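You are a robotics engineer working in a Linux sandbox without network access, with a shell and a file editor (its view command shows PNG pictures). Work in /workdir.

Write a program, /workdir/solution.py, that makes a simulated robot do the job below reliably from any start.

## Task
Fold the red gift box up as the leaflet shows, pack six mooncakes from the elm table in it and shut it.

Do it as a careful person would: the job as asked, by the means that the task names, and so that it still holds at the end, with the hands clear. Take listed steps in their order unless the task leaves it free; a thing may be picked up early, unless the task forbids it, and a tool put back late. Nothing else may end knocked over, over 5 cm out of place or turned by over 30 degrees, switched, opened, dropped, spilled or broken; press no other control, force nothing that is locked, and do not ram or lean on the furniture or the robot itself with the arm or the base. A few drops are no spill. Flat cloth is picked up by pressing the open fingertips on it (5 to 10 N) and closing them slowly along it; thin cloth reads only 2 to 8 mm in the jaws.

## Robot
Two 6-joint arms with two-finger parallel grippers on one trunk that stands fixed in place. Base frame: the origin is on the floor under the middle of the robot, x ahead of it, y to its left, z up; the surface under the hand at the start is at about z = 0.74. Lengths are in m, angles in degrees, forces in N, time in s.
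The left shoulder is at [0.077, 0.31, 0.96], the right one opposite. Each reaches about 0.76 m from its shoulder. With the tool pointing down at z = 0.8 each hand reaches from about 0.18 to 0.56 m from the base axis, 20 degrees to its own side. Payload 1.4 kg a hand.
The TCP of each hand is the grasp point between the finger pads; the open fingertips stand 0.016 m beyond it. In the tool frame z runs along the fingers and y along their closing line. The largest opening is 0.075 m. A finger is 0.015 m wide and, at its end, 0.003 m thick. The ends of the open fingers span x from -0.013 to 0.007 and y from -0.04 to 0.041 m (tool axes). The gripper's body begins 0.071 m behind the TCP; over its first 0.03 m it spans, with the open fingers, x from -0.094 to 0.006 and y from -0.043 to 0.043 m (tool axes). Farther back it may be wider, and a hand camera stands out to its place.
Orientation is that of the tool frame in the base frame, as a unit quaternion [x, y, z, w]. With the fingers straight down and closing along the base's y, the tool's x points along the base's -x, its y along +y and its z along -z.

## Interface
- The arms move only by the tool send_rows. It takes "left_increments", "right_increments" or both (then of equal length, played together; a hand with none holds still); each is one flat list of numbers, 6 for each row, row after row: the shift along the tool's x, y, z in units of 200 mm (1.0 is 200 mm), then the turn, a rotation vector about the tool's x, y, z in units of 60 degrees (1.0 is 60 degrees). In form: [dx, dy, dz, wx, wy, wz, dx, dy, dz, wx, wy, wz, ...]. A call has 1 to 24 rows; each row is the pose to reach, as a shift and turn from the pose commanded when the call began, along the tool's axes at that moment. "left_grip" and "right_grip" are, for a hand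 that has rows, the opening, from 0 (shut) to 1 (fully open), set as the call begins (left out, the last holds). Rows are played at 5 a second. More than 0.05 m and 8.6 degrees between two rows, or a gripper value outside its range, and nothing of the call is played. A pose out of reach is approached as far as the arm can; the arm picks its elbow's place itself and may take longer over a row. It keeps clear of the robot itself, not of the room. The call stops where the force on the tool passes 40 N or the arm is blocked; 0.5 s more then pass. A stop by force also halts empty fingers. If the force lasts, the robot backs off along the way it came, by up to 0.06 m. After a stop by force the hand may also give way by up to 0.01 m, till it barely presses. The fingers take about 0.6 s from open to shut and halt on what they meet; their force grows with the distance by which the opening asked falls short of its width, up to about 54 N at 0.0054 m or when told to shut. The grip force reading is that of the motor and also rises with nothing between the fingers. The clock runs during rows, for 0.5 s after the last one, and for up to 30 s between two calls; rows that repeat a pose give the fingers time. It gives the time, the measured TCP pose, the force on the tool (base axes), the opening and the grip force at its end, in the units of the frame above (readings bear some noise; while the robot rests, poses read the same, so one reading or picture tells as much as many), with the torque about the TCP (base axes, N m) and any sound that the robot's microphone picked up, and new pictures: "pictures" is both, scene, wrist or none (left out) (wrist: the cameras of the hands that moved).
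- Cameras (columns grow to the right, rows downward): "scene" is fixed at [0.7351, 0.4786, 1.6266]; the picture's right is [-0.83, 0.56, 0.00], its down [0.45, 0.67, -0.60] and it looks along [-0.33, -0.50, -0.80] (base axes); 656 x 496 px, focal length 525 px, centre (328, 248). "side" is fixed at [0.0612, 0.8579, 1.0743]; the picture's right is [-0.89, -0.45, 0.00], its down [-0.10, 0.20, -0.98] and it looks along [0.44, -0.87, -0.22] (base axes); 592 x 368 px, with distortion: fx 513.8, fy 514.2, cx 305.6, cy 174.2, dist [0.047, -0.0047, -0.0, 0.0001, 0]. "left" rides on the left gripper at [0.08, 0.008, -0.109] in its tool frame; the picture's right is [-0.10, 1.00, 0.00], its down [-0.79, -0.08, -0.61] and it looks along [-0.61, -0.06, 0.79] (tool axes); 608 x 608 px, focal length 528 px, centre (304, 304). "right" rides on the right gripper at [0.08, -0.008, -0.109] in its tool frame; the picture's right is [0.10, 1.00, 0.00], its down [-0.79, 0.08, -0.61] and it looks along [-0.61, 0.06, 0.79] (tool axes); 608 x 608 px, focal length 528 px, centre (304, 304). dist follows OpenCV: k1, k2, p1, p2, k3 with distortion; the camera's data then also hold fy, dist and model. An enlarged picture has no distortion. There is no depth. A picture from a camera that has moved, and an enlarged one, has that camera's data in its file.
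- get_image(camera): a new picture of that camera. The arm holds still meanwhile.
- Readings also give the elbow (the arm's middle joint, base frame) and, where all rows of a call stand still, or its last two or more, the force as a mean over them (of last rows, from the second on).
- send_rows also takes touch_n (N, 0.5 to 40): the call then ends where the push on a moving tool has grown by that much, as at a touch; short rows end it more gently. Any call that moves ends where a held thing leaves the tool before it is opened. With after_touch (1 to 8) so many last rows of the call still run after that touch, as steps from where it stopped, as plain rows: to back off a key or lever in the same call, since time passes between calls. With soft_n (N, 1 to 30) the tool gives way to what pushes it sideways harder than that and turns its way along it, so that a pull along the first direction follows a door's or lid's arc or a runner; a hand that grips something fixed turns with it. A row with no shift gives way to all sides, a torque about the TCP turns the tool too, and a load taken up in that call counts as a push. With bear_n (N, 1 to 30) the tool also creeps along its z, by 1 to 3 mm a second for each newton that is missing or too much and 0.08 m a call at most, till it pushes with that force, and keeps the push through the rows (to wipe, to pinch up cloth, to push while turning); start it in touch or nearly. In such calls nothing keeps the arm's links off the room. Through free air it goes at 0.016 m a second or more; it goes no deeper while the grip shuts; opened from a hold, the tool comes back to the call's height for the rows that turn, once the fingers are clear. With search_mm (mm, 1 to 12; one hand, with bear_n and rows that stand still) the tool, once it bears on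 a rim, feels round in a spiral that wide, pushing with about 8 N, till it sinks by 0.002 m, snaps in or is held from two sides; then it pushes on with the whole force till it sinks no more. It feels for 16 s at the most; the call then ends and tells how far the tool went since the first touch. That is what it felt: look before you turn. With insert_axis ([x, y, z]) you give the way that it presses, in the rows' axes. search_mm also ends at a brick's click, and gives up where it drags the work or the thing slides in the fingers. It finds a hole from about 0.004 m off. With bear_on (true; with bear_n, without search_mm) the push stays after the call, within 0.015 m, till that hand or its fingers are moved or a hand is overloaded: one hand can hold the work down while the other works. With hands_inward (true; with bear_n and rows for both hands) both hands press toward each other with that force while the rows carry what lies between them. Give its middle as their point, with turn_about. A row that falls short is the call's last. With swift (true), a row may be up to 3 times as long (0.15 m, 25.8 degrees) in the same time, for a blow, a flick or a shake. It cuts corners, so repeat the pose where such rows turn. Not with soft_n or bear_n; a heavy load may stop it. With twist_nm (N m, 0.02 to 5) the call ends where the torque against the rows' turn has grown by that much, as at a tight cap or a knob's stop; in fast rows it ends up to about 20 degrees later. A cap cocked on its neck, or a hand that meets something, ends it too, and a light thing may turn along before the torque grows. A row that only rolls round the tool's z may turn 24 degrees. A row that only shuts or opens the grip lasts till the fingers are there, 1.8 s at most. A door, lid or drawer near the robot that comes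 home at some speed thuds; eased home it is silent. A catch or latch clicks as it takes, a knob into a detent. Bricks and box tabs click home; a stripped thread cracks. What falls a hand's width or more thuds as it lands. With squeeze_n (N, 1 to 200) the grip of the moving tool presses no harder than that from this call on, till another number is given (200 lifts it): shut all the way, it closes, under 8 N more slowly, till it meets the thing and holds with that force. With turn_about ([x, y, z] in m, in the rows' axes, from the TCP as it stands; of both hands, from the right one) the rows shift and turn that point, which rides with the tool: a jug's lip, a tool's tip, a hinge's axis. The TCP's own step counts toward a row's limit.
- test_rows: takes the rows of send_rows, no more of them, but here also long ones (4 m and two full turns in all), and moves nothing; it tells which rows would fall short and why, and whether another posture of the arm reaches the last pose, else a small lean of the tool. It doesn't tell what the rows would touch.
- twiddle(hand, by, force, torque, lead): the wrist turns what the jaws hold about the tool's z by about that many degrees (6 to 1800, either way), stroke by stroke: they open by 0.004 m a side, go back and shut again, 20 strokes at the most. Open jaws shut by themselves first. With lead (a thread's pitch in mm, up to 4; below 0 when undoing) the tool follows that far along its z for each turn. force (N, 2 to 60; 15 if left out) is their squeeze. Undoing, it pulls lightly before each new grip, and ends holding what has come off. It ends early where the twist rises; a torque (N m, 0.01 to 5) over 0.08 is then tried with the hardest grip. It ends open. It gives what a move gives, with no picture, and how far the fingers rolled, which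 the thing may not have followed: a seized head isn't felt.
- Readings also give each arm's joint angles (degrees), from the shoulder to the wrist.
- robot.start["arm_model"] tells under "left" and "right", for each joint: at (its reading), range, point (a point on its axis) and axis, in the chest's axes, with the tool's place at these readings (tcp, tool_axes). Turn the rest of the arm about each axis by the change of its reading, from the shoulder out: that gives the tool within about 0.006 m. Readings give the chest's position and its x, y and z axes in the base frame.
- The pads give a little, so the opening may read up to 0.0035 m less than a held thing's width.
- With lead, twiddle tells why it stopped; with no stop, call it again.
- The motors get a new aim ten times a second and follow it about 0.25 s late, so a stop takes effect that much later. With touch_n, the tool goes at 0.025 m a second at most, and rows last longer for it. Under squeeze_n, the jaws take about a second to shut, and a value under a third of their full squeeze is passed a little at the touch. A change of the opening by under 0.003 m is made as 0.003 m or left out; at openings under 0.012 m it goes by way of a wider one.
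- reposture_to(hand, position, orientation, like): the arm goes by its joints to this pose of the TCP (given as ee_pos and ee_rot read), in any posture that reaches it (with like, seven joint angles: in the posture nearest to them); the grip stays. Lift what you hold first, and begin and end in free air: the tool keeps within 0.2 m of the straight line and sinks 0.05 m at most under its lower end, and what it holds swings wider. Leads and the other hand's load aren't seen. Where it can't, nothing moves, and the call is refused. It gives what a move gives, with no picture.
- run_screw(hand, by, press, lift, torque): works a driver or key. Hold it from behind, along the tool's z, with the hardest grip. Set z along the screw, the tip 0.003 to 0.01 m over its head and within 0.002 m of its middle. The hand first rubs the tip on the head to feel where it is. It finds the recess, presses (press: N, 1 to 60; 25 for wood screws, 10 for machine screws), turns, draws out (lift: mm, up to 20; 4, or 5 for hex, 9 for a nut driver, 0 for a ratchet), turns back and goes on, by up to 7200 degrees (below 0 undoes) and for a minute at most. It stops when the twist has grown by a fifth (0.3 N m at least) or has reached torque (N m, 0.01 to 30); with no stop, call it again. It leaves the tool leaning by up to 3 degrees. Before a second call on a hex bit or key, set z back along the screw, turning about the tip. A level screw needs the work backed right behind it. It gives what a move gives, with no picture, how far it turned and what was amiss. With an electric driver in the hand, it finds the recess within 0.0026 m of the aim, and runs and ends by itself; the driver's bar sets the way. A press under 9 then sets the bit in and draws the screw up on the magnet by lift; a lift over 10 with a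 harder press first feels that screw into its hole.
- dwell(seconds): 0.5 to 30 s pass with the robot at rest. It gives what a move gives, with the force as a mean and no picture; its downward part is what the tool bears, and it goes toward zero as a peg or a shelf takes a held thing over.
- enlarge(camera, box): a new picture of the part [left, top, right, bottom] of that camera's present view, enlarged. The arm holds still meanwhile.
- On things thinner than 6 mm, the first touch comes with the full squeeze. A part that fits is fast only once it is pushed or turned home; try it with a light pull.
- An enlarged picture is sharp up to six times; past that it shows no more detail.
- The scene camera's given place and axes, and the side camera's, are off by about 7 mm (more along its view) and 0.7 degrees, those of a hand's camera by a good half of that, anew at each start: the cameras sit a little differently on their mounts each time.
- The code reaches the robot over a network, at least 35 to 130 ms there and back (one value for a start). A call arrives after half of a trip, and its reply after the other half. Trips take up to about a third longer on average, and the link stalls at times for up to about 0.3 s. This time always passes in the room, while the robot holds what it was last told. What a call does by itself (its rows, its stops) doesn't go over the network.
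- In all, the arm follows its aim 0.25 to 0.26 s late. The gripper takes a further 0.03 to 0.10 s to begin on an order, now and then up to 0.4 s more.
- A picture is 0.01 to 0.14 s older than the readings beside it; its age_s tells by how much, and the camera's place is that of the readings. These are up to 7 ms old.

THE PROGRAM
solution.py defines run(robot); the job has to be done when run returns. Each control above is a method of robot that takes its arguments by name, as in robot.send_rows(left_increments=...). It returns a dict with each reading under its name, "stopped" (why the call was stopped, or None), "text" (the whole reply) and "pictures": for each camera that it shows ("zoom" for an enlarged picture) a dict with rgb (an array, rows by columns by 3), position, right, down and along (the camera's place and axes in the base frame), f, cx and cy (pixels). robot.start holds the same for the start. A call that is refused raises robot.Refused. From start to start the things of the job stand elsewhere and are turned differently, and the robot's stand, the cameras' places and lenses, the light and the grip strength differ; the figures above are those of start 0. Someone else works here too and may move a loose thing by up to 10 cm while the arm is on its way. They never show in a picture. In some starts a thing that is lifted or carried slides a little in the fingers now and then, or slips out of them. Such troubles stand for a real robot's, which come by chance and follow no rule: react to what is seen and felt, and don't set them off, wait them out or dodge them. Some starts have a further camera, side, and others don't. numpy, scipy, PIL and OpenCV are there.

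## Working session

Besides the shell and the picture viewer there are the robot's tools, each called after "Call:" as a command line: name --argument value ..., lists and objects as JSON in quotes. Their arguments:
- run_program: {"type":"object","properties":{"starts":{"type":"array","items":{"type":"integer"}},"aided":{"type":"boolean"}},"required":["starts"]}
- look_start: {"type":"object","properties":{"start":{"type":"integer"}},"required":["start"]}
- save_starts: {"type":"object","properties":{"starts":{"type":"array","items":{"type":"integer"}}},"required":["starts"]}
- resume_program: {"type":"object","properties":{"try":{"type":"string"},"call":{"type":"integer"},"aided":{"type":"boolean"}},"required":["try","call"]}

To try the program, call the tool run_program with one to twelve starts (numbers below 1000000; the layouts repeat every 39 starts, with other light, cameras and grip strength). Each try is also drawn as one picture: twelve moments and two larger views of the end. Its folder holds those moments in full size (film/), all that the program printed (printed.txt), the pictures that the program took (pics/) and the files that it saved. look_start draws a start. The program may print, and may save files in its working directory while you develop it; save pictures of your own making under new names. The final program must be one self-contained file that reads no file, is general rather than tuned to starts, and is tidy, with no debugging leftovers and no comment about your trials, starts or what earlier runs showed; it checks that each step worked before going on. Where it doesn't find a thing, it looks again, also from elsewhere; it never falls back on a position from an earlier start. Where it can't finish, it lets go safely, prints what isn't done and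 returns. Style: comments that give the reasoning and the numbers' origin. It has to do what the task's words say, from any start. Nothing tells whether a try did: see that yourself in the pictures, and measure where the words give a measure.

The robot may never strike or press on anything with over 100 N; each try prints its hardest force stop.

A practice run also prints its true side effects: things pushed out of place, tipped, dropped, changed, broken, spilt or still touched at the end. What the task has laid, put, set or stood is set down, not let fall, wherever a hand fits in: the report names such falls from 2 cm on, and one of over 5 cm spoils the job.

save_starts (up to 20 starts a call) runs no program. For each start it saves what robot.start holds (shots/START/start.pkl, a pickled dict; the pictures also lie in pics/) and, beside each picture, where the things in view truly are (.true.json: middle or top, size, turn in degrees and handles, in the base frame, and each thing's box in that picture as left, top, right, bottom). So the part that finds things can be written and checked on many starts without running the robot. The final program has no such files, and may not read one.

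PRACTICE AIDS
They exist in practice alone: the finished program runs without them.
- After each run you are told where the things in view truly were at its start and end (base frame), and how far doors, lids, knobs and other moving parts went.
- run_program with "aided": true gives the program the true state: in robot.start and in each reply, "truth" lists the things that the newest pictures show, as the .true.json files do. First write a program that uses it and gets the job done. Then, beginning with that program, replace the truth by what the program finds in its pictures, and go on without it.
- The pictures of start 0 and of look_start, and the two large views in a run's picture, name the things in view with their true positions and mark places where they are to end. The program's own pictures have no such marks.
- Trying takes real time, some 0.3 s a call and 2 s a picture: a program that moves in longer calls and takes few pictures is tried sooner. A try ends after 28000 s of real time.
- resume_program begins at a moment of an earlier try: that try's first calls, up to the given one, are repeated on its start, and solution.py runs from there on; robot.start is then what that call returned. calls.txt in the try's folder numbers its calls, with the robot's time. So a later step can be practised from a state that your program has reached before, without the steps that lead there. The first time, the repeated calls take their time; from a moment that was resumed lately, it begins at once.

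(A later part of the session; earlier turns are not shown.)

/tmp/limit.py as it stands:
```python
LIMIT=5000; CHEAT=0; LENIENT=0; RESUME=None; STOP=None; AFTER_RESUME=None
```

```bash
cd /workdir; sed -n 1,300p src/5_cell.py
```

```text
# ------------------------------------------------------------------------------------------------
# Moving the arms. Their joints are springs, so a push is asked for by commanding the joints beyond
# where they are to be. A pace is the most that a row may shift, turn, and change a joint.

QUICK, STEADY, SLOW, CREEP = (0.043, 7.6, 20), (0.02, 6.5, 12), (0.011, 5, 4), (0.006, 3, 3)
MOST_ROWS = 24
FULL_SQUEEZE = 200
# The room that a ball should have: the farther from the fingertips, the more an error of angle tells.
NEED = np.r_[np.interp(length(HAND[:, :3]), [0.01, 0.1], [0.002, 0.012]), np.full(len(ARM_RADII), 0.015)]
IS_FINGER, IS_END = (np.pad(flags, (0, len(ARM_RADII))) for flags in (JAW_OF != 0, FINGER_END))
ARMS_APART = 0.04
ALL = slice(None)


def other(side):
    return SIDES[side == "left"]


class Key:
    """A pose of the fingertips in the box frame.

    With it go the opening, a push (at a point of the tip frame), the carton's shape meanwhile (its
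    changed creases and the floor's motion), and the panels that the fingers may touch.
    """

    def __init__(self, T, width=0.0, force=NONE, at=NONE, folds=(), touch=(), floor=np.eye(4)):
        self.T, self.width, self.force, self.at = T, width, np.asarray(force, float), at
        self.folds, self.touch, self.floor = dict(folds), touch, floor

    def but(self, by=NONE, back=0.0, **changes):
        """This key shifted, drawn back along the fingers, or otherwise changed."""
        return Key(**{**vars(self), "T": shift(by) @ self.T @ shift(-back * Z), **changes})

    def slack(self, by=NONE, back=0.0, **changes):
        return self.but(by, back, force=NONE, **changes)


class Batch:
    """Keys side by side as arrays."""

    def __init__(self, keys, folds):
        self.T, self.width, self.force, self.at, self.floor = (
            np.array([getattr(key, name) for key in keys]) for name in ("T", "width", "force", "at", "floor"))
        self.angles = np.array([list({**folds, **key.folds}.values()) for key in keys])
        self.touch = np.array([[name in key.touch for name in NAMES] for key in keys])

    def from_carton(self, centres, which, balls=ALL, berth=0):
        """For these keys, the least margin of balls (in the box frame) from the panels and the table."""
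        margins, berth = [], np.broadcast_to(berth, len(which))
        for part in np.array_split(np.arange(len(which)), len(which) // 100 + 1):
            index, at = which[part], centres[part]
            touch = self.touch[index, :, None]
            gaps = from_panels(self.floor[index, None] @ fold(self.angles[index]), at)
            gaps[touch & IS_FINGER[balls] | touch.any(1, keepdims=True) & IS_END[balls]] = 1
            gaps = np.minimum(gaps.min(1) - berth[part, None], np.where(IS_END[balls], 1, at[..., 2]))
            margins.append(((gaps - RADII[balls]) / NEED[balls]).min(1))
        return np.concatenate(margins)


class Hand:
    """An arm's latest readings, the pose that it has been told, and the joint angles meant by that."""

    def __init__(self, side, chain, start):
        self.side, self.chain = side, chain
        self.sign = np.sign(chain.point[0, 1])
        self.update(start)
        self.anchor()

    def update(self, reply):
        position, quaternion, self.width = (reply[f"{self.side}_{name}"] for name in ("ee_pos", "ee_rot", "width"))
        self.read = pose(Rotation.from_quat(quaternion).as_matrix(), position)
        q = self.chain.joints(self.read)
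        self.q = q if np.isfinite(q).all() else np.array(reply[f"{self.side}_joint angles"])[Chain.USED]

    def anchor(self):
        """Rows are relative, so taking the reading in free air for the command cancels sag and friction."""
        self.command = self.aim = self.q

    def rows(self, path):
        steps = inverse(self.chain.forward(self.command)[0]) @ self.chain.forward(path)[0]
        return np.hstack([steps[:, :3, 3] / 0.2, rotvec(steps) / np.radians(60)]).ravel().tolist()

    def rows_needed(self, a, b, pace):
        T = self.chain.forward(np.linspace(a, b, 9))[0]
        steps = inverse(T[:-1]) @ T[1:]
        sizes = 8 * length(steps[:, :3, 3]).max(), 8 * np.degrees(length(rotvec(steps))).max(), abs(b - a).max()
        return max(1, int(np.ceil(max(np.divide(sizes, pace)))))

    def slack(self, q, command):
        """The margin to the lag at which the arm counts as blocked: 0.125 m or 20.5 degrees at the tool."""
        lag = inverse(self.chain.forward(q)[0]) @ self.chain.forward(command)[0]
        return np.minimum((0.125 - length(lag[:, :3, 3])) / 0.015, (20.5 - np.degrees(length(rotvec(lag)))) / 3)

    def spare(self, q):
        """The margin to the joints' stops; a stretched elbow and a straight wrist are avoided too."""
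        spare = np.minimum(q - self.chain.range[:, 0], self.chain.range[:, 1] - q)
        return np.nan_to_num(((spare - [3, 3, 12, 3, 8, 3]) / [12, 12, 25, 12, 12, 12]).min(-1), nan=-9)


class Cell:
    """The robot, and all that it knows of the things before it."""

    def __init__(self, robot):
        self.robot, start = robot, robot.start
        chest = pose(np.transpose(start["chest axes"]), start["chest position"])
        self.hands = {side: Hand(side, Chain(start["arm_model"][side], chest), start) for side in SIDES}
        self.belief, self.room = Belief(), Room()
        views = {name: View(start["pictures"][name], self.hands, name) for name in ("scene", *SIDES)}
        self.mounts = {side: views[side].mount for side in SIDES}
        self.scene = views["scene"]
        self.belief.discover([self.belief.admit(view) for view in views.values()])
        self.clicks, self.goes, self.tried = 0, collections.Counter(), collections.Counter()

    def call(self, name, **arguments):
        try:
            reply = getattr(self.robot, name)(**arguments)
        except self.robot.Refused as refusal:
            raise Trouble(f"the robot refused a call: {refusal}") from refusal
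        for side, hand in self.hands.items():
            if f"{side}_ee_pos" in reply:
                hand.update(reply)
        self.clicks += str(reply.get("heard")).count("click")
        return reply

    def wait(self, seconds):
        self.call("dwell", seconds=seconds)

    # -- Between the box frame and the joints

    def tip(self, side):
        """Where the fingertips truly are, in the box frame."""
        hand, belief = self.hands[side], self.belief
        T = hand.chain.forward(hand.q + belief.joint_errors(hand, hand.q))[0]
        return inverse(belief.box) @ nudge(belief[side, "base"]) @ T @ TIP

    def centres(self, side, q, width):
        """The true centres of an arm's balls at joint readings."""
        hand = self.hands[side]
        centres = body_centres(hand.chain, q + self.belief.joint_errors(hand, q), width)
        return apply(nudge(self.belief[side, "base"]), centres)

    def joints(self, side, batch, box, which=ALL):
        """The joint readings at keys, and the commands that also give their pushes."""
        hand = self.hands[side]
        W = inverse(nudge(self.belief[side, "base"])) @ box @ batch.T[which]
        q = hand.chain.joints(W @ inverse(TIP))
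        _, points, axes = hand.chain.forward(q)
        levers = cross(axes, apply(W, batch.at[which])[:, None] - points)
        q = q - self.belief.joint_errors(hand, q)
        return q, q + np.degrees((levers * rotate(box, batch.force[which])[:, None]).sum(-1) / STIFFNESS)

    def commands(self, side, keys):
        return self.joints(side, Batch(keys, self.belief.folds), self.belief.box)[1]

    def clearance(self, side, batch, which, box, q, command, cakes, berth=0):
        """The least margin from all things at each of these keys, and the balls that the robot checks.

        A berth is further room to keep in passing, as a panel may stand some degrees off.
        """
        centres = self.centres(side, q, batch.width[which])
        aimed = body_centres(self.hands[side].chain, command, batch.width[which])
        margins = [batch.from_carton(apply(inverse(box), centres), which, berth=berth),
                   ((from_trunk(aimed[:, :-4]) - RADII[:-4] - 0.006) / 0.02).min(1),
                   (length(aimed[:, len(HAND) - 1, None] - aimed[:, -3:]).min(1) - 0.08) / 0.03,  # camera to upper arm
                   ((from_cakes(centres, cakes) - RADII - np.reshape(berth, (-1, 1)) / 2) / (NEED + 0.002)).min(1),
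                   self.room.margin(centres)]
        return np.min(margins, 0), aimed

    # -- Rows

    def path(self, ends, pace):
        """Joint angles row by row, for one hand or both, through the same number of ends each."""
        paths = {side: [self.hands[side].command] for side in ends}
        for stage in zip(*ends.values()):
            count = max(self.hands[side].rows_needed(paths[side][-1], q, pace) for side, q in zip(ends, stage))
            for side, q in zip(ends, stage):
                paths[side] += list(np.linspace(paths[side][-1], q, count + 1)[1:])
        return {side: np.array(path[1:]) for side, path in paths.items()}

    def send(self, paths, options):
        """One call of rows. Gives the number of rows that are done."""
        rows = {f"{side}_increments": self.hands[side].rows(path) for side, path in paths.items()}
        reply = self.call("send_rows", **rows, **options)
        short = " ".join(text for name, text in reply.items() if "out of reach" in name)
        by = re.search(r"take that pose.*short by ([\d.]+) m and ([\d.]+) deg", short)
        if by and float(by[1]) < 0.005 and float(by[2]) < 5:
            short = ""
        row = re.search(r"row (\d+)", reply["stopped"] or short)
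        done = int(row[1]) - 1 if row else min(map(len, paths.values()))
        for side, path in paths.items() if done else ():
            self.hands[side].command = self.hands[side].aim = path[done - 1]
        if reply["stopped"]:
            # Any stop takes the push out of both hands.
            for hand in self.hands.values():
                hand.command = hand.q
        if short or reply["stopped"] and "left the tool" not in reply["stopped"]:
            raise Trouble(short or reply["stopped"])
        return done

    def play(self, paths, grips, holding=False, **options):
        """Play joint paths. Jaws that only slide off the card stop a call too; then it is taken up again."""
        options.update({f"{side}_grip": min(width / JAWS, 1.0) for side, width in grips.items()})
        for _ in range(12):
            count = min(map(len, paths.values()))
            done = self.send({side: path[:MOST_ROWS] for side, path in paths.items()}, options)
            if done == count:
                return
            paths = {side: path[done:] for side, path in paths.items()}
            if done < MOST_ROWS:
                if holding:
                    raise Trouble("what was held has left the jaws")
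                pushing = {side: [hand.aim] * (count - done) for side, hand in self.hands.items()
                           if abs(hand.aim - hand.command).max() > 1}
                paths = self.path({**pushing, **paths}, QUICK)
        raise Trouble("a move was stopped again and again")

    def both(self, keys, pace=SLOW, hold=0, grips=(), **options):
        """Lead hands through keys, as many for each, and stay for some rows at the last."""
        self.belief.suspect(name for side in keys for key in keys[side] for name in key.folds)
        ends = {side: self.commands(side, keys[side]) for side in keys}
        if not all(np.isfinite(q).all() for q in ends.values()):
            raise Trouble("a pose is out of reach")
        paths = {side: np.vstack([path] + [path[-1]] * hold) for side, path in self.path(ends, pace).items()}
        self.play(paths, dict(grips), **options)

    def do(self, side, *keys, pace=STEADY, grip=None, **options):
        self.both({side: keys}, pace, grips={} if grip is None else {side: grip}, **options)

    def land(self, side, key):
        """Set the fingertips down before they push, or they would swing aside in the air."""
        self.do(side, key.slack(0.005 * Z), key.slack(-0.007 * Z), key, pace=SLOW)

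    def pinch(self, side, key, thickness=CARD, squeeze=FULL_SQUEEZE):
        self.do(side, key, pace=CREEP, grip=0, squeeze_n=squeeze, hold=3 if squeeze == FULL_SQUEEZE else 8)
        self.check_grip(side, thickness)

    def check_grip(self, side, thickness=CARD):
        """The pads give, so a held thing reads somewhat thinner than it is."""
        if not max(0.3 * thickness, thickness - 0.009) < self.hands[side].width < thickness + 0.005:
            raise Trouble(f"the {side} jaws don't hold what they should")

    def let_go(self, side, key, width=0.026):
        self.do(side, key.slack(), grip=width, squeeze_n=FULL_SQUEEZE, hold=2)
        self.do(side, key.slack(back=0.05))

    # -- Through free air

    def route(self, side, key):
        """Rows to a key: straight by the joints where that is clear, else over the top or by the lookout."""
        hand, here, rival = self.hands[side], self.tip(side), self.hands[other(side)]
        width, box = max(hand.width, key.width), self.belief.box
        there = body_centres(rival.chain, np.array([rival.q, rival.command]), rival.width)
        best = -np.inf, None
        for cost, height, aside in sorted((h + 0.15 * a, h, a) for h in (0, 0.08, 0.13, 0.19, 0.25) for a in (0, 1)):
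            if best[0] > 0.8 - cost - 0.01:
                break
            stops = [Key(T).but(Z * (height - T[2, 3])) if height > T[2, 3] else None for T in (here, key.T)]
            stops = [stop for stop in (stops[0], aside and self.lookouts(side)[0], stops[1], key) if stop]
            ends = self.commands(side, stops)
            if not np.isfinite(ends[-1]).all():
                raise Trouble("a pose is out of reach")
            ends = {side: np.vstack([ends[:-1][hand.spare(ends[:-1]) > -0.2], ends[-1]])}
            probes = self.path(ends, (0.02, 10, 20))[side]
            probes = probes[1:-2] if len(probes) > 3 else probes[-1:]
            tips = (inverse(box) @ hand.chain.forward(probes)[0] @ TIP)[:, :3, 3]
            berth = np.clip(0.4 * cdist(tips, [here[:3, 3], key.T[:3, 3]]).min(1) - 0.006, 0, 0.02)
            margins, aimed = self.clearance(side, Batch([Key(key.T, width)], self.belief.folds), np.zeros(len(probes), int),
                                            box, probes, probes, self.room.all_cakes(box), berth)
            score = min(margins.min(), between(aimed, there) / ARMS_APART, 0.8) - cost
            if score > best[0]:
                best = score, ends
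        return self.path(best[1], QUICK)[side]

    def travel(self, keys):
        """Bring hands to keys in free air: together where they keep apart, else one after the other."""
        keys = {side: key for side, key in keys.items() if abs(self.hands[side].width - key.width) > 0.004
                or not abs(self.commands(side, [key]) - self.hands[side].command).max() < 1.5}
        paths = {side: self.route(side, key) for side, key in keys.items()}
        if not paths:
            return
        count = max(map(len, paths.values())) + 1
        paths = {side: np.pad(path, ((0, count - len(path)), (0, 0)), "edge") for side, path in paths.items()}
        if len(paths) == 2:
            a, b = (body_centres(self.hands[side].chain, path, JAWS) for side, path in paths.items())
            gaps = list(map(between, a, b))
            if min(gaps) < min(2 * ARMS_APART, gaps[0], gaps[-1]) - 0.005:
                swap = min(between(a, b[0]), between(a[-1], b)) < min(between(a[0], b), between(a, b[-1]), ARMS_APART)
                for side in list(keys)[::-1 if swap else 1]:
                    self.travel({side: keys[side]})
                return
        self.play(paths, {side: key.width for side, key in keys.items()}, squeeze_n=FULL_SQUEEZE)
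        for side in keys:
            self.hands[side].anchor()

    def back_off(self):
        """After any trouble: take the push away, open the jaws, and draw the fingers out the way they point."""
        for hand in self.hands.values():
            hand.aim = hand.command
```

```bash
cd /workdir; sed -n 300,540p src/5_cell.py; cat src/7_main.py
```

```text
            hand.aim = hand.command
        for side in sorted(SIDES, key=lambda side: -self.tip(side)[2, 3]):
            here = Key(self.tip(side))
            if here.T[2, 3] > 0.2:
                continue
            with contextlib.suppress(Trouble):
                self.do(side, here, grip=max(self.hands[side].width + 0.008, 0.024), squeeze_n=FULL_SQUEEZE, hold=2)
            for away in (here.but(back=0.06), here.but(0.06 * Z)):
                with contextlib.suppress(Trouble):
                    self.do(side, away)
                    self.hands[side].anchor()
                    break

    # -- Looking

    def picture(self, camera):
        return View(self.call("get_image", camera=camera)["pictures"][camera], self.hands, camera)

    def close_up(self):
        """The scene camera's view of the carton and a hand's breadth around it."""
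        camera = self.belief.camera(self.scene)[0]
        pixels = self.scene.project(camera, apply(self.belief.motions()[RIM_PANEL], RIM_AT))
        margin = 0.06 * self.scene.f / length(camera[:3, 3] - self.belief.box[:3, 3])
        box = np.r_[np.maximum(pixels.min(0) - margin, 0), np.minimum(pixels.max(0) + margin, self.scene.size)]
        if min(box[2:] - box[:2]) < 60:
            return self.picture("scene")
        return View(self.call("enlarge", camera="scene", box=box.tolist())["pictures"]["zoom"], self.hands, "scene")

    def gaze(self, side, position, target, roll=0):
        """The key with the fingertips at a place, and a target in the part of the picture that they leave free."""
        mount = inverse(TIP) @ self.mounts[side]
        own, eye = aim(rotate(mount, [0, -0.33, 1]), rotate(mount, Y)), position
        for _ in range(3):
            T = pose(aim(target - eye, Z) @ turn(Z, roll) @ own.T, position)
            eye = apply(T, mount[:3, 3])
        return Key(inverse(self.belief.box) @ T, JAWS)

    def roomiest(self, side, keys, bonus=None):
        """Keys in free air, best first; those that touch something are left out."""
        batch, box = Batch(keys, self.belief.folds), self.belief.box
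        q = self.joints(side, batch, box)[0]
        spare = self.hands[side].spare(q)
        which = np.flatnonzero(spare > 0)
        if not len(which):
            return []
        margins, centres = self.clearance(side, batch, which, box, q[which], q[which], self.room.all_cakes(box))
        margins = np.minimum(np.minimum(margins / 2, spare[which]), 1)
        return [keys[which[k]] for k in np.argsort(-margins - (bonus(centres) if bonus else 0), kind="stable")
                if margins[k] > 0.2]

    def lookouts(self, side, rival=None):
        """Places by the arm's own shoulder from which it sees the box, clear of what the other arm will sweep."""
        box, sign = self.belief.box, self.hands[side].sign
        keys = [self.gaze(side, np.array([x, sign * y, z]), apply(box, 0.04 * Y))
                for z, x, y in grid((0.98, 1.05), (0.26, 0.32, 0.21), (0.25, 0.33, 0.18, 0.41))]
        eye = self.scene.given[:3, 3]
        sights = unit(apply(box, grid((-0.12, 0.12), (-0.14, 0, 0.14, 0.26), [0.02])) - eye)

        def bonus(centres):
            """The arm shouldn't hide the box from the scene camera either."""
            offsets = length(cross(sights[:, None, None], centres[:, COARSE] - eye))
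            gaps = [between(arm, rival) for arm in centres] if rival is not None else 1
            return (offsets > RADII[COARSE] + 0.015).all(-1).mean(0) + 2 * np.minimum(np.divide(gaps, 2 * ARMS_APART), 1)

        return self.roomiest(side, keys, bonus) or keys

    def look(self, went_well):
        """Stand back and find the box, its creases and the cakes; from other places too if need be."""
        for attempt in range(5):
            lookouts = {side: self.lookouts(side) for side in sorted(SIDES, key=lambda side: -self.tip(side)[2, 3])}
            try:
                self.travel({side: keys[attempt * 3 % len(keys)] for side, keys in lookouts.items()})
            except Trouble:
                self.back_off()
                continue
            views = [self.picture("scene") if attempt else self.close_up()] + [self.picture(side) for side in SIDES]
            trial = copy.deepcopy(self.belief)
            if trial.follow([trial.admit(view) for view in views], 12 if went_well else 3) > 0.5 - 0.04 * attempt:
                self.belief = trial
                # Once the lid has been pushed over them, the cakes are out of sight and out of reach.
                for view in views if not self.goes["ShutLid"] else ():
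                    self.room.notice(trial, view)
                return
        raise Trouble("the box can't be found")

    def seek_cakes(self):
        """While a cake is missing, look at the table part by part; an arm at its lookout hides what is below it."""
        room, choice = self.room, 5 * self.goes["search"]
        self.goes["search"] += 1
        for x, side in itertools.product((room.edge + 0.09, 0.56), SIDES[::-1]):
            if not room.missing:
                break
            sign = self.hands[side].sign
            target = np.array([x, sign * 0.28, TABLE])
            keys = self.roomiest(side, [self.gaze(side, target - 0.27 * heading(sign * azimuth, tilt), target, sign * roll)
                                        for azimuth, tilt, roll in grid((0, 30, 60, 90, 120), (35, 20), (0, 45, 90))])
            if keys:
                self.travel({other(side): self.lookouts(other(side))[0], side: keys[choice % len(keys)]})
                for camera in (side, "scene"):
                    room.notice(self.belief, self.belief.admit(self.picture(camera)))

    def glance(self, side):
        """From close by, correct the hand's place against the box, and notice if someone has moved it."""
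        view = self.belief.admit(self.picture(side))
        self.belief.loosen(0.002, 0.5)
        seen, due = self.belief.adjust(view, 0.012)
        if seen < 0.35 * due - 4:
            raise Trouble("the box isn't where it was")
        return view

    def calibrate(self):
        """Look at the flat blank from differently turned wrists, which shows each joint's true zero."""
        for _ in range(3):
            self.travel({side: self.lookouts(side)[0] for side in SIDES})
            self.belief = belief = Belief()
            views = [belief.admit(self.picture(name)) for name in ("scene", *SIDES)]
            if belief.discover(views) < 0.35:
                continue
            first = belief.admit(self.close_up())
            belief.adjust(first, 0.05)
            for side in SIDES:
                box, sign = belief.box, self.hands[side].sign
                for azimuth, tilt, roll in ((-80, 35, 0), (-5, 35, -35), (-40, 55, 40)):
                    keys = [self.gaze(side, box[:3, 3] - distance * heading(sign * (azimuth + a), tilt + t),
                                      apply(box, 0.04 * Y), sign * (roll + r))
                            for distance, a, t, r in grid((0.23, 0.29), (0, -20, 20), (0, -12, 12), (0, -25, 25))]
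                    for key in self.roomiest(side, keys)[:1]:
                        self.travel({side: key})
                        views.append(self.picture(side))
                self.travel({side: self.lookouts(side)[0]})
            # The pictures only fit together if nobody has moved the blank meanwhile.
            last = belief.admit(self.close_up())
            before, after = (np.divide(*np.sum(belief.support([view]), 1) + [0, 1]) for view in (first, last))
            if after < 0.7 * before:
                continue
            for side in SIDES:
                own = [view for view in views if view.hand and view.hand.side == side]
                belief.see_fingertips(own)
                for view in own:
                    belief.adjust(belief.admit(view), 0.05)
            self.room.survey(belief, views)
            for view in views:
                self.room.notice(belief, view)
            return
        raise Trouble("the flat box can't be found")


# ------------------------------------------------------------------------------------------------
# Choosing how to do a step. A task spans a grid of ways; each way is a list of keys, and its score
# is its least margin from joint stops and from things (1 is ample, 0 touches) less a cost.

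Way = collections.namedtuple("Way", "score task side how swept")


class Task:
    sides, grid = SIDES, []
    helper = None               # what the other hand does meanwhile
    together = [(ALL, ALL)]     # which keys of the two fall in the same time
    place = (0.41, 0.01, 172)   # where both wrists reach round the box best, for this step and the next ones

    def __init__(self, cell):
        self.cell, self.name = cell, type(self).__name__

    @property
    def folds(self):
        return self.cell.belief.folds

    def keys(self, *how):
        raise NotImplementedError

    def cost(self, *how):
        return 0.0

    def obstacles(self, box):
        return self.cell.room.all_cakes(box)

    def drafts(self):
        """What holds wherever the box stands: the ways' keys, their costs, and how the hand fits the carton."""
        hows = list(itertools.product(*self.grid))
        batch = Batch([key for how in hows for key in self.keys(*how)], self.folds)
        balls, index = COARSE[COARSE < len(HAND)], np.arange(len(batch.T))
        centres = hand_centres(batch.T, batch.width)
        fit = batch.from_carton(centres[:, balls], index, balls)
        return (hows, batch, index.reshape(len(hows), -1), fit.reshape(len(hows), -1).min(1),
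                np.array([self.cost(*how) for how in hows]), centres[:, BULK])

    def ways(self, box, side, count, rival=None):
        """The best few ways for a hand, if need be beside the other arm; one that has failed counts for less."""
        cell, hand, (hows, batch, index, fit, costs, bulk) = self.cell, self.cell.hands[side], self.drafts
        q, command = cell.joints(side, batch, box)
        # A fingertip can't land beside the table.
        landing = np.where(batch.T[:, 2, 3] < 0.008, apply(box, batch.T[:, :3, 3])[:, 0] - cell.room.edge, 1)
        reach = np.min([hand.spare(q), hand.spare(command), (landing - batch.width / 4) / 0.015], 0)
        hard = (reach > -1) & (length(batch.force) > 9)
        reach[hard] = np.minimum(reach[hard], hand.slack(q[hard], command[hard]))
        margins = rough = np.minimum(reach[index].min(1), fit)
        if rival is not None:
            gaps = cdist(apply(box, bulk).reshape(-1, 3), rival[:, 0, COARSE].mean(0)) - GIRTH[COARSE]
            gaps = (gaps.min(1).reshape(len(hows), -1, len(BULK)) - GIRTH[BULK]).min((1, 2))
            rough = np.minimum(margins, gaps / (2.5 * ARMS_APART))
        costs = costs + [0.25 * cell.tried[self.name, side, how] for how in hows]
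        best = [k for k in np.argsort(costs - np.minimum(rough, 1) - 0.02 * np.minimum(rough, 3))[:count]
                if margins[k] > -1]
        if not best:
            return []
        which = index[best].ravel()
        clear, aimed = cell.clearance(side, batch, which, box, q[which], command[which], self.obstacles(box))
        margins = np.minimum(margins[best], clear.reshape(len(best), -1).min(1))
        scores = np.minimum(margins, 1) + 0.02 * np.minimum(margins, 3) - costs[best]
        swept = np.concatenate([aimed, body_centres(hand.chain, q[which], batch.width[which])], 1)
        swept = swept.reshape(len(best), -1, 2, len(RADII), 3)
        return [Way(scores[k], self, side, hows[best[k]], swept[k]) for k in np.argsort(-scores)]

    def plan(self, box, count=40):
        """The best score with the box at a pose, the way that has it, and the helper's way."""
        best = -9, None, None
        for side in self.sides:
            ways = [way for way in self.ways(box, side, count) if way.score > best[0]]
            if ways and not self.helper:
                best = ways[0].score, ways[0], None
            elif ways:
                aids = self.helper.ways(box, other(side), count, ways[0].swept[self.together[0][0]])
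                for way, aid in itertools.product(ways[:8], aids):
                    if min(way.score, aid.score) > best[0]:
                        gap = min(between(way.swept[own], aid.swept[its]) for own, its in self.together)
                        score = min(way.score, aid.score, gap / ARMS_APART)
                        best = max(best, (score, way, aid), key=lambda plan: plan[0])
        return best

    def approach(self, way, aid):
        """Bring the hands to their first keys, let the helper take hold, and give the keys as now seen."""
        cell, idle = self.cell, other(way.side)
        cell.travel({idle: self.helper.keys(*aid.how)[0] if aid else cell.lookouts(idle, way.swept)[0],
                     way.side: self.keys(*way.how)[0]})
        if aid:
            cell.glance(aid.side)
            self.helper.take_hold(aid)
        cell.glance(way.side)
        return self.keys(*way.how)


# ------------------------------------------------------------------------------------------------
# The job.

GOES = 5  # at any one step


def next_task(cell):
    """The first of the leaflet's steps that the creases show to be undone; None when the box is shut."""
    folds, goes = cell.belief.folds, cell.goes

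    def short(name, wanted, enough):
        """After two goes at a crease, a smaller angle has to do."""
        return folds[name] < (wanted if goes[name] < 2 else enough)

    opening = 180 - folds["back"] - folds["lid"]
    if not cell.belief.locked:
        if min(folds["side", s] for s in (NEAR, FAR)) < 12:
            return RaiseSides(cell)
        for s in (NEAR, FAR):
            # Laying a side over would crush an ear that is in already.
            if short(("side", s), 84, 78) and max(folds[ear, s] for ear in EARS) < 20:
                return FoldSide(cell, s)
        creased = folds["rim"] + folds["inner"] > 35
        for (ear, wanted, enough), s in itertools.product((("back ear", 81, 72), ("front ear", 72, 55)), (NEAR, FAR)):
            hidden = ear == "front ear" and goes["RollFront"]
            if short((ear, s), enough if creased else wanted, enough) and not hidden:
                return FoldEar(cell, (ear, s))
        if not creased:
            return CreaseRim(cell)
        for s in (NEAR, FAR):
            if folds["side", s] < 82.5 and goes["upright", s] <= goes["RollFront"]:
                return FoldSide(cell, s, ears_in=True)
        return RollFront(cell)
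    if opening < 15 and len(cell.room.packed) >= len(SPOTS):
        return PressLid(cell) if opening > 4 or not goes["PressLid"] else None
    if opening > 150 and not cell.room.packed and folds["flap"] < 30:
        return LiftLid(cell)
    for name in (("wing", FAR), ("wing", NEAR)):
        if short(name, 81, 72):
            return FoldWing(cell, name)
    if short("flap", 56, 45):
        return FoldFlap(cell)
    return Pack(cell) if len(cell.room.packed) < len(SPOTS) else ShutLid(cell)


def advance(cell, task):
    """Do a task, or move the box if the task has too little room where the box stands."""
    goes, (score, way, aid) = cell.goes, task.plan(cell.belief.box)
    if score < GOOD - 0.1 * goes["moves", task.name] and goes["moves", task.name] < 5:
        move = task.detour(score) if isinstance(task, Pack) else better_place(cell, task, score)
        if move:
            goes["moves", task.name] += 1
            task, (score, way, aid) = move
    goes[task.name] += 1
    if score < -0.8:
        raise Trouble("no way is free")
    try:
        task.do(way, aid)
    except Trouble:
        cell.tried.update((its.task.name, its.side, its.how) for its in (way, aid) if its)
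        raise


def run(robot):
    cell = Cell(robot)
    try:
        cell.calibrate()
        for _ in range(70):
            # A cake that isn't known could be swept off the table by the box.
            if cell.room.missing and (cell.goes["search"] < 4 or not cell.room.loose):
                with contextlib.suppress(Trouble):
                    cell.seek_cakes()
            task = next_task(cell)
            if task is None:
                return
            if cell.goes[task.name] >= GOES:
                raise Trouble(f"{task.name} doesn't work out")
            went_well = True
            try:
                advance(cell, task)
            except Trouble as trouble:
                print(f"{task.name}: {trouble}")
                went_well = False
                cell.back_off()
            if cell.clicks >= 2:
                cell.belief.lock()
            cell.look(went_well)
        raise Trouble("it takes too many steps")
    except Trouble as trouble:
        cell.back_off()
        print(f"Not done: {trouble}.")
```

```bash
cd /workdir; cat runs/099_start97/out.txt | head -30; tail -n 12 runs/099_start97/calls.log | cut -c1-420; grep -h "other arm" runs/099_start*/calls.log | cut -c1-330 | head -20
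```

```text
   call 15  ['row 19 (row 19: the arm would meet the other arm; short by 0.02 m and 5.0 degrees)'] 
  calibrate@15 t=22 v8 1.0s B(0.474,0.122,161)  | err(-5,-13,0.8)  VISION FAIL cakes 0+0
   call 16  ['row 1 (row 1: the arm would meet the other arm; short by 0.007 m and 2.0 degrees)'] 
END
[sim 25 calls 17 real 21 cpu 2 rss 223]
11 14 get_image {'camera': 'left'} 
12 16 l[6] [167.  -5. 240.] w75 F[-0. -1.  0.] B(5,13,-1)   
13 18 r[9] [-20. 128. 192.] w75 F[ 0.  1. -0.] B(5,13,-1)   
14 18 get_image {'camera': 'right'} 
15 22 r[22] [109. 132. 178.] w75 F[ 0.  2. -1.] B(5,13,-1)   
##    call 15  ['row 19 (row 19: the arm would meet the other arm; short by 0.02 m and 5.0 degrees)'] 
##   calibrate@15 t=22 v8 1.0s B(0.474,0.122,161)  | err(-5,-13,0.8)  VISION FAIL cakes 0+0
16 24 r[3] [109. 132. 178.] w75 F[-0.  1. -0.] B(5,13,-1)   
##    call 16  ['row 1 (row 1: the arm would meet the other arm; short by 0.007 m and 2.0 degrees)'] 
17 25 r[3] [133. 135. 223.] w75 F[-0.  2. -2.] B(5,13,-1)   
## END
## [sim 25 calls 17 real 21 cpu 2 rss 223]
##    call 41  ['row 10 (row 10: the arm would meet the other arm; short by 0.006 m and 1.0 degrees)'] 
##   TROUBLE@41 row 10 (row 10: the arm would meet the other arm; short by 0.006 m and 1.0 degrees) in ['do:1766', 'approach:1527', 'take_hold:1682']
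##    call 43  ['row 1 (row 1: the arm would meet the other arm; short by 0.015 m and 0.0 degrees)'] 
##    call 44  ['row 1 (row 1: the arm would meet the other arm; short by 0.014 m and 0.0 degrees)'] 
##    call 150  ['row 5 (row 5: the arm would meet the other arm; short by 0.004 m and 0.0 degrees)'] 
##   TROUBLE@150 row 5 (row 5: the arm would meet the other arm; short by 0.004 m and 0.0 degrees) in ['do:1887', 'take_edge:1610', 'do:1219']
##    call 164  ['row 5 (row 5: the arm would meet the other arm; short by 0.006 m and 1.0 degrees)'] 
##   TROUBLE@164 row 5 (row 5: the arm would meet the other arm; short by 0.006 m and 1.0 degrees) in ['do:1887', 'take_edge:1610', 'do:1219']
##    call 178  ['row 5 (row 5: the arm would meet the other arm; short by 0.004 m and 0.0 degrees)'] 
##   TROUBLE@178 row 5 (row 5: the arm would meet the other arm; short by 0.004 m and 0.0 degrees) in ['do:1887', 'take_edge:1610', 'do:1219']
##    call 41  ['row 14 (row 14: the arm would meet the other arm; short by 0.004 m and 1.0 degrees)'] 
##   TROUBLE@41 row 14 (row 14: the arm would meet the other arm; short by 0.004 m and 1.0 degrees) in ['do:1766', 'approach:1527', 'take_hold:1682']
##    call 43  ['row 1 (row 1: the arm would meet the other arm; short by 0.015 m and 0.0 degrees)'] 
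##    call 44  ['row 1 (row 1: the arm would meet the other arm; short by 0.015 m and 0.0 degrees)'] 
##    call 53  ['row 11 (row 11: the arm would meet the other arm; short by 0.004 m and 1.0 degrees)'] 
##   TROUBLE@53 row 11 (row 11: the arm would meet the other arm; short by 0.004 m and 1.0 degrees) in ['do:1766', 'approach:1527', 'take_hold:1682']
##    call 55  ['row 1 (row 1: the arm would meet the other arm; short by 0.015 m and 0.0 degrees)'] 
##    call 56  ['row 1 (row 1: the arm would meet the other arm; short by 0.015 m and 0.0 degrees)'] 
##    call 23  ['row 16 (row 16: the arm would meet the other arm; short by 0.009 m and 2.0 degrees)'] 
##   TROUBLE@23 row 16 (row 16: the arm would meet the other arm; short by 0.009 m and 2.0 degrees) in ['do:1766', 'approach:1527', 'take_hold:1682']
```

```bash
cd /workdir; cat src/3_body.py; cat /tmp/lk.py
```

```text
# ------------------------------------------------------------------------------------------------
# The robot's shape as balls (x, y, z, radius), for choosing poses that touch nothing and for
# masking the arms in pictures. The sizes are the task's, filled in from pictures of the gripper.

TIP = shift(16 * MM * Z)                          # the fingertips' middle in the tool frame
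JAWS = 75 * MM
STIFFNESS = np.array([80, 80, 80, 10, 10, 10.0])  # N m per radian that a joint lags its command


def finger_balls():
    """One finger in the tip frame, its inner face at y = 0: a wedge that widens away from the camera."""
    balls = []
    for back in (2, 7, 13, 20, 28, 37, 47, 58, 70):
        radius = np.interp(back, [0, 26, 70], [1.5, 3.8, 11])
        heel = np.interp(back, [0, 46, 61, 70], [-6, -40, -55, -88]) + radius
        count = 2 + int((6 - radius - heel) / (radius + 5))
        balls += [(x, radius, -back, radius) for x in np.linspace(6 - radius, heel, count)]
    return np.array(balls) * MM


FINGER = finger_balls()
HAND = np.vstack([FINGER, FINGER * [1, -1, 1, 1],
                  MM * grid((-80, -56, -32, -8), (-30, -10, 10, 30), [-96], [15]),  # the palm
                  MM * grid([-44], [0], (-125, -150, -180), [32]),                  # its motor
                  MM * np.array([(10, 0, -160, 12), (36, 0, -152, 12), (62, 0, -144, 12),
                                 (90, 0, -136, 22)])])                              # the camera
JAW_OF = np.repeat([1, -1, 0], [len(FINGER), len(FINGER), len(HAND) - 2 * len(FINGER)])
FINGER_END = (JAW_OF != 0) & (HAND[:, 2] > -22 * MM)
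ARM_RADII = np.array([0.032] * 3 + [0.04] * 9)
# Enough of a hand's and an arm's balls for a first choice among many poses.
COARSE = np.r_[0, 12, 20, 26, 31, 35, 36, 48, 56, 62, 67, 71, 72, 75, 84, 87:len(HAND) + len(ARM_RADII)]
BULK = np.array([0, 36, 72, 75, 84, 87, 90, 94])  # fewer still: fingertips, palm, motor and camera
RADII = np.r_[HAND[:, 3], ARM_RADII]
# The robot's own check, which halts arms that near each other, takes the wrists for stouter than they are.
GIRTH = RADII.copy()
GIRTH[len(HAND) + np.array([-5, 2, 3, 4, 5])] = 0.06, 0.06, 0.065, 0.045, 0.045


def hand_centres(T, width):
    return spread(T, HAND[:, :3] + np.multiply.outer(width, np.outer(JAW_OF / 2, Y)))


def body_centres(chain, q, width):
    """The hand, the wrist's motor, the forearm and the upper arm."""
    T, p, a = chain.forward(q)
    p, a, wrist = np.moveaxis(p, -2, 0), a[..., 4, :], apply(T, chain.wrist_in_tool)
    arm = ([wrist + 0.035 * a, wrist + 0.068 * a, (wrist + 0.05 * a + p[3]) / 2]
           + [p[3] + (p[2] - p[3]) * u for u in (0, 0.2, 0.4, 0.6, 0.8, 1)]
           + [p[2] + (p[1] - p[2]) * u for u in (0.25, 0.5, 0.75)])
    return np.concatenate([hand_centres(T @ TIP, width), np.stack(arm, -2)], -2)


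def between(a, b):
    """The gap between two arms, each given by the centres of its balls in any number of poses."""
    a, b = (centres[..., COARSE, :].reshape(-1, 3) for centres in (a, b))
    return (cdist(a, b) - np.resize(GIRTH[COARSE], len(a))[:, None] - np.resize(GIRTH[COARSE], len(b))).min()


def from_trunk(centres):
    """The distance from the beam and the arms' feet, as wide as the robot's own check takes them."""
    x, y, z = np.moveaxis(centres, -1, 0)
    beam = np.hypot(np.maximum(x - 0.162, 0), np.maximum(abs(z - 0.8165) - 0.0415, 0))
    feet = np.sqrt((x - 0.06) ** 2 + (abs(y) - 0.3) ** 2 + np.maximum(z - 0.96, 0) ** 2) - 0.07
    return np.minimum(beam, feet)


def from_panels(motions, centres):
    """The distance of each centre from each panel."""
    local = spread(inverse(motions), centres[..., None, :, :]).astype(np.float32)
    return np.hypot(np.maximum(beside(local), 0), np.maximum(abs(local[..., 2] - CARD / 2) - CARD / 2, 0))


def from_cakes(centres, cakes):
    """The distance of each centre from the nearest cake; cakes are given by the middles of their tops."""
    offsets = centres[..., None, :] - cakes
    return np.hypot(np.maximum(length(offsets[..., :2]) - CAKE_RADIUS, 0), np.maximum(offsets[..., 2], 0)).min(-1, initial=1)
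import re,sys,glob
for run in sys.argv[1:]:
  for d in sorted(glob.glob('/workdir/runs/%s*'%run)):
    L=open(d+'/calls.log').read().split('\n'); idx=[i for i,l in enumerate(L) if re.match(r'## (RollFront|LockFront)@',l)]
    for i in idx:
        j=next(k for k in range(i+1,len(L)) if re.match(r'##\s+look@',L[k]) or k==len(L)-1)
        out=[];on='Lock' in L[i]; st={}
        for l in L[i+1:j]:
            m=re.match(r'(\d+) \d+ l\[\d+\] \[\s*(\S+)\s+(\S+)\s+(\S+)\s*\] w(\d+) F\[\s*(\S+)\s+(\S+)\s+(\S+)\s*\](.*)',l)
            if not m: continue
            w=int(m[5]); rest=m[9]
            if w<=16: on=True
            if on and w>22 and out and not ('Lock' in L[i] and len(out)<3): break
            if on:
                tag=''.join(re.findall(r' (t\d+)\)',rest)+re.findall(r'\b((?:ri|in)\d+)',rest))+('*CLICK' if 'click' in rest else '')+('!40' if '40 N' in rest else '')
                out.append('z%.0f/w%d/F%.0f%s'%(float(m[4]),w,float(m[8]),tag and ':'+tag))
        clicked=any('click,' in l for l in L[i:j])
        print(d.split('start')[1],L[i][3:16],re.search(r'\(.*?\)',L[i])[0],'OK ' if clicked else 'no ',' '.join(out[-11:]))
```

```bash
cd /workdir; ls runs/099_start97 runs/099_start97/rec | head -40; cat dev/harness.py | head -150
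```

```text
runs/099_start97:
calls.log
calls.txt
film
film.png
out.txt
pics
printed.txt
rec
solution.py

runs/099_start97/rec:
0015_calibrate.pkl
# ---- dev harness (appended after src). Needs LIMIT, CHEAT, RESUME, STOP from /tmp/limit.py
import pickle, time, os, traceback, sys
np.set_printoptions(precision=1,suppress=True,linewidth=220)
TRUE={'front wall':'front','wall top':'rim','inner wall':'inner','back wall':'back','lid':'lid','lid flap':'flap'}
for _w,_s in (('right',NEAR),('left',FAR)):
    for _a,_b in (('side','side'),('front ear','front ear'),('back ear','back ear'),('lid wing','wing')): TRUE[_w+' '+_a]=(_b,_s)
def sn(n): return n.replace('cake ','c') if isinstance(n,str) else ''.join(w[0] for w in n[0].split())+'NF'[n[1]<0]
AB={n:(n[:2] if isinstance(n,str) else sn(n)) for n in CREASES}
class Dv: n=0; t=0; now={}; fresh={}; box=None; tilt=0; cakes=[]; views=[]; t0=time.time(); shown={}; task=''; steps=0
_out=open('out.txt','w'); _log=open('calls.log','w')
def say(*a):
    s=' '.join(map(str,a)).replace('np.float64','')
    print(s,file=_out,flush=True); print('## '+s,file=_log,flush=True)
_print=print
def take_truth(r):
    Dv.fresh={}
    for t in r.get('truth') or []:
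        if t['name']=='red gift box': Dv.box=on_table(*t['centre'][:2],t['yaw']); Dv.tilt=t.get('tilt',0)
        if 'now' in t and t['name'][13:] in TRUE: Dv.fresh[TRUE[t['name'][13:]]]=t['now']
    Dv.now.update(Dv.fresh)
    if r.get('truth'): Dv.cakes=[t['centre'] for t in r['truth'] if t['name']=='mooncake']
def fs(f): return ' '.join('%s%.0f'%(AB[n],f[n]) for n in CREASES if abs(f.get(n,0))>1.5)
_call=Cell.call
def call(c,name,**a):
    Dv.n+=1
    try: r=_call(c,name,**a)
    except Trouble as e: say('   REFUSED',Dv.n,e); raise
    Dv.t=r.get('time',Dv.t); take_truth(r); Dv.last=r
    if name=='send_rows':
        L=[]
        for s in SIDES:
            if s+'_increments' in a:
                T=c.tip(s); L.append('%s[%d] %s w%.0f F%s'%(s[0],len(a[s+'_increments'])//6,(T[:3,3]*1000).round(),c.hands[s].width*1000,(np.array(r[s+'_ft_force'])@c.belief.box[:3,:3]).round()))
        ch={n:v for n,v in Dv.fresh.items() if abs(v-Dv.shown.get(n,0))>1.5}; Dv.shown.update(ch)
        bx=''
        if Dv.box is not None:
            D=inverse(c.belief.box)@Dv.box; bx='B(%.0f,%.0f,%.0f%s)'%(D[0,3]*1000,D[1,3]*1000,yaw_of(D),' t%d'%Dv.tilt if Dv.tilt else '')
        print(Dv.n,'%.0f'%Dv.t,*L,bx,' '.join('%s%.0f'%(AB[n],v) for n,v in ch.items()),r['stopped'] or '',r.get('heard') or '',file=_log,flush=True)
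        short=[v for k,v in r.items() if 'out of reach' in k]
        if r['stopped'] or short or r.get('heard'): say('   call',Dv.n,(r['stopped'] or '')[:110],str(short)[:170] if short else '',r.get('heard') or '')
    else: print(Dv.n,'%.0f'%Dv.t,name,a if name!='enlarge' else '',fs(Dv.fresh) if name=='dwell' else '',file=_log,flush=True)
    return r
Cell.call=call
_vinit=View.__init__
def vinit(v,picture,hands,name):
    _vinit(v,picture,hands,name); v.raw=dict(call=Dv.n,name=name,picture={k:x for k,x in picture.items() if k!='rgb'},hands={s:dict(read=h.read,q=h.q,width=h.width) for s,h in hands.items()},truth=dict(box=Dv.box,fresh=dict(Dv.fresh),now=dict(Dv.now),cakes=Dv.cakes))
    Dv.views.append(v)
View.__init__=vinit
def record(kind,c,before):
    os.makedirs('rec',exist_ok=True)
    pickle.dump(dict(kind=kind,task=Dv.task,before=before,after=(c.belief.x,c.belief.P),room=dict(vars(c.room)),start=Dv.start,views=[dict(v.raw,png=cv2.imencode('.png',v.rgb,[cv2.IMWRITE_PNG_COMPRESSION,1])[1]) for v in Dv.views]),open('rec/%04d_%s.pkl'%(Dv.n,kind),'wb')); Dv.views=[]
def compare(c,fresh):
    if Dv.box is None: return '',False
    D=inverse(Dv.box)@c.belief.box; f=c.belief.folds
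    bad={n:f[n]-v for n,v in fresh.items() if abs(f[n]-v)>4}
    return 'err(%.0f,%.0f,%.1f) '%(D[0,3]*1000,D[1,3]*1000,yaw_of(D))+' '.join('%s%+.0f'%(AB[n],v) for n,v in bad.items()), length(D[:2,3])>.02 or abs(yaw_of(D))>5 or any(abs(v)>12 for v in bad.values())
def checkpoint(c):
    os.makedirs('cp',exist_ok=True)
    pickle.dump(dict(n=Dv.n,x=c.belief.x,P=c.belief.P,belief=dict(vars(c.belief)),room=dict(vars(c.room)),hands={s:{k:v for k,v in vars(h).items() if k!='chain'} for s,h in c.hands.items()},
        rest={k:v for k,v in vars(c).items() if k not in ('robot','hands','belief','room','scene')},start=Dv.start,scene=Dv.scene,now=Dv.now),open('cp/%d.pkl'%Dv.n,'wb'))
_adj=Belief.adjust
def adj(b,*a):
    Dv.adj=r=_adj(b,*a); return r
Belief.adjust=adj; Dv.adj=None
def watched(name):
    f=getattr(Cell,name)
    def g(c,*a,**k):
        before=c.belief.x.copy(),c.belief.P.copy(); Dv.views=[]; t=time.process_time(); err=None
        try: res=f(c,*a,**k)
        except Trouble as e: err=e
        fresh={}
        for v in Dv.views: fresh.update(v.raw['truth']['fresh'])
        nv=len(Dv.views); record(name,c,before); text,bad=compare(c,fresh)
        if name!='glance' and Dv.box is not None:
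            stale={n:v for n,v in Dv.now.items() if n not in fresh and abs(c.belief.folds[n]-v)>12}
            if stale: text+=' STALE? '+' '.join('%s=%.0f'%(AB[n],c.belief.folds[n]) for n in stale); bad=True; fresh.update(stale)
        if name=='glance':
            print('## glance',a,text,err or '',Dv.adj,file=_log,flush=True)
            if err and str(Dv.task).startswith('cake') and LENIENT: say('   glance failed (ignored)',Dv.adj); err=res=None
        else:
            say('  %s@%d t=%.0f v%d %.1fs'%(name,Dv.n,Dv.t,nv,time.process_time()-t),'B(%.3f,%.3f,%.0f)'%(*c.belief.box[:2,3],yaw_of(c.belief.box)%360),fs(Dv.now if Dv.box is not None else c.belief.folds),'|',text,'VISION FAIL' if bad or err else '', 'cakes %d+%d'%(len(c.room.loose),len(c.room.packed)))
            if CHEAT and (bad or err) and Dv.box is not None:
                c.belief.box=Dv.box; c.belief.expect(fresh); err=None; res=None
            if not err: checkpoint(c)
        if err: raise err
        return res
    setattr(Cell,name,g)
for _n in ('look','glance','calibrate'): watched(_n)
def _subs(c):
    for s in c.__subclasses__(): yield s; yield from _subs(s)
def _wrapdo(C):
    f=C.__dict__['do']
    def do(s,way,aid):
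        Dv.task=s.name; w=way
        if STOP and STOP(s,Dv): say('STOP before',s.name); raise SystemExit
        Dv.steps+=1
        say('%s@%d'%(sn(s.name),Dv.n),'%.2f'%getattr(s,'planned',9),w.side,w.how,aid.how if aid else '',('-> (%.2f,%.2f,%.0f)'%(*s.goal[:2,3],yaw_of(s.goal)%360)) if hasattr(s,'goal') else '%s->%s'%((way.task.cake[:2]*1000).round(),(apply(s.cell.belief.box,aid.task.top)[:2]*1000).round()) if isinstance(s,MoveCake) else '','[real %.0f cpu %.0f]'%(time.time()-Dv.t0,time.process_time()))
        try: return f(s,way,aid)
        except Trouble as e: say('  TROUBLE@%d'%Dv.n,str(e)[:160],'in',[fr.name+':%d'%fr.lineno for fr in traceback.extract_tb(e.__traceback__)][1:4]); raise
    C.do=do
def _wrapplan(C):
    f=C.__dict__['plan']
    def plan(s,box,*a,**k):
        r=f(s,box,*a,**k)
        if np.allclose(box,s.cell.belief.box): s.planned=r[0]
        return r
    C.plan=plan
for _C in [Task]+list(_subs(Task)):
    if 'do' in _C.__dict__: _wrapdo(_C)
    if 'plan' in _C.__dict__: _wrapplan(_C)
_init=Cell.__init__
def cinit(c,robot):
    if not RESUME:
        Dv.start={k:v for k,v in robot.start.items() if k not in ('pictures','truth','text')}; Dv.scene=robot.start['pictures']['scene']; take_truth(robot.start)
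        return _init(c,robot)
    def far(f):
        hs=pickle.load(open(f,'rb'))['hands']; return sum(length(hs[s]['read'][:3,3]-robot.start[s+'_ee_pos']) for s in SIDES)
    cp=pickle.load(open(min(__import__('glob').glob('/workdir/runs/%s*/cp/*.pkl'%RESUME[0] if RESUME[1] is None else '/workdir/runs/%s*/cp/%s.pkl'%RESUME),key=far),'rb')); Dv.n,Dv.start,Dv.scene,Dv.now=cp['n'],cp['start'],cp['scene'],cp['now']; start=cp['start']; c.robot=robot
    chest=pose(np.transpose(start["chest axes"]),start["chest position"])
    c.hands={s:Hand(s,Chain(start["arm_model"][s],chest),start) for s in SIDES}
    for s in SIDES: vars(c.hands[s]).update(cp['hands'][s])
    c.belief,c.room=Belief(),Room(); c.belief.x,c.belief.P=cp['x'],cp['P']; vars(c.belief).update(cp.get('belief',{})); vars(c.room).update(cp['room']); vars(c).update(cp['rest']); c.scene=View(cp['scene'],c.hands,'scene')
    Cell.calibrate=lambda c:None
    if AFTER_RESUME: AFTER_RESUME(c)
Cell.__init__=cinit
_run=run
def run(robot):
    try: _run(robot); say('END')
    except SystemExit: pass
    except Exception: say(traceback.format_exc()); raise
    finally: say('[sim %.0f calls %d real %.0f cpu %.0f rss %d]'%(Dv.t,Dv.n,time.time()-Dv.t0,time.process_time(),__import__('resource').getrusage(0).ru_maxrss//1024))
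```

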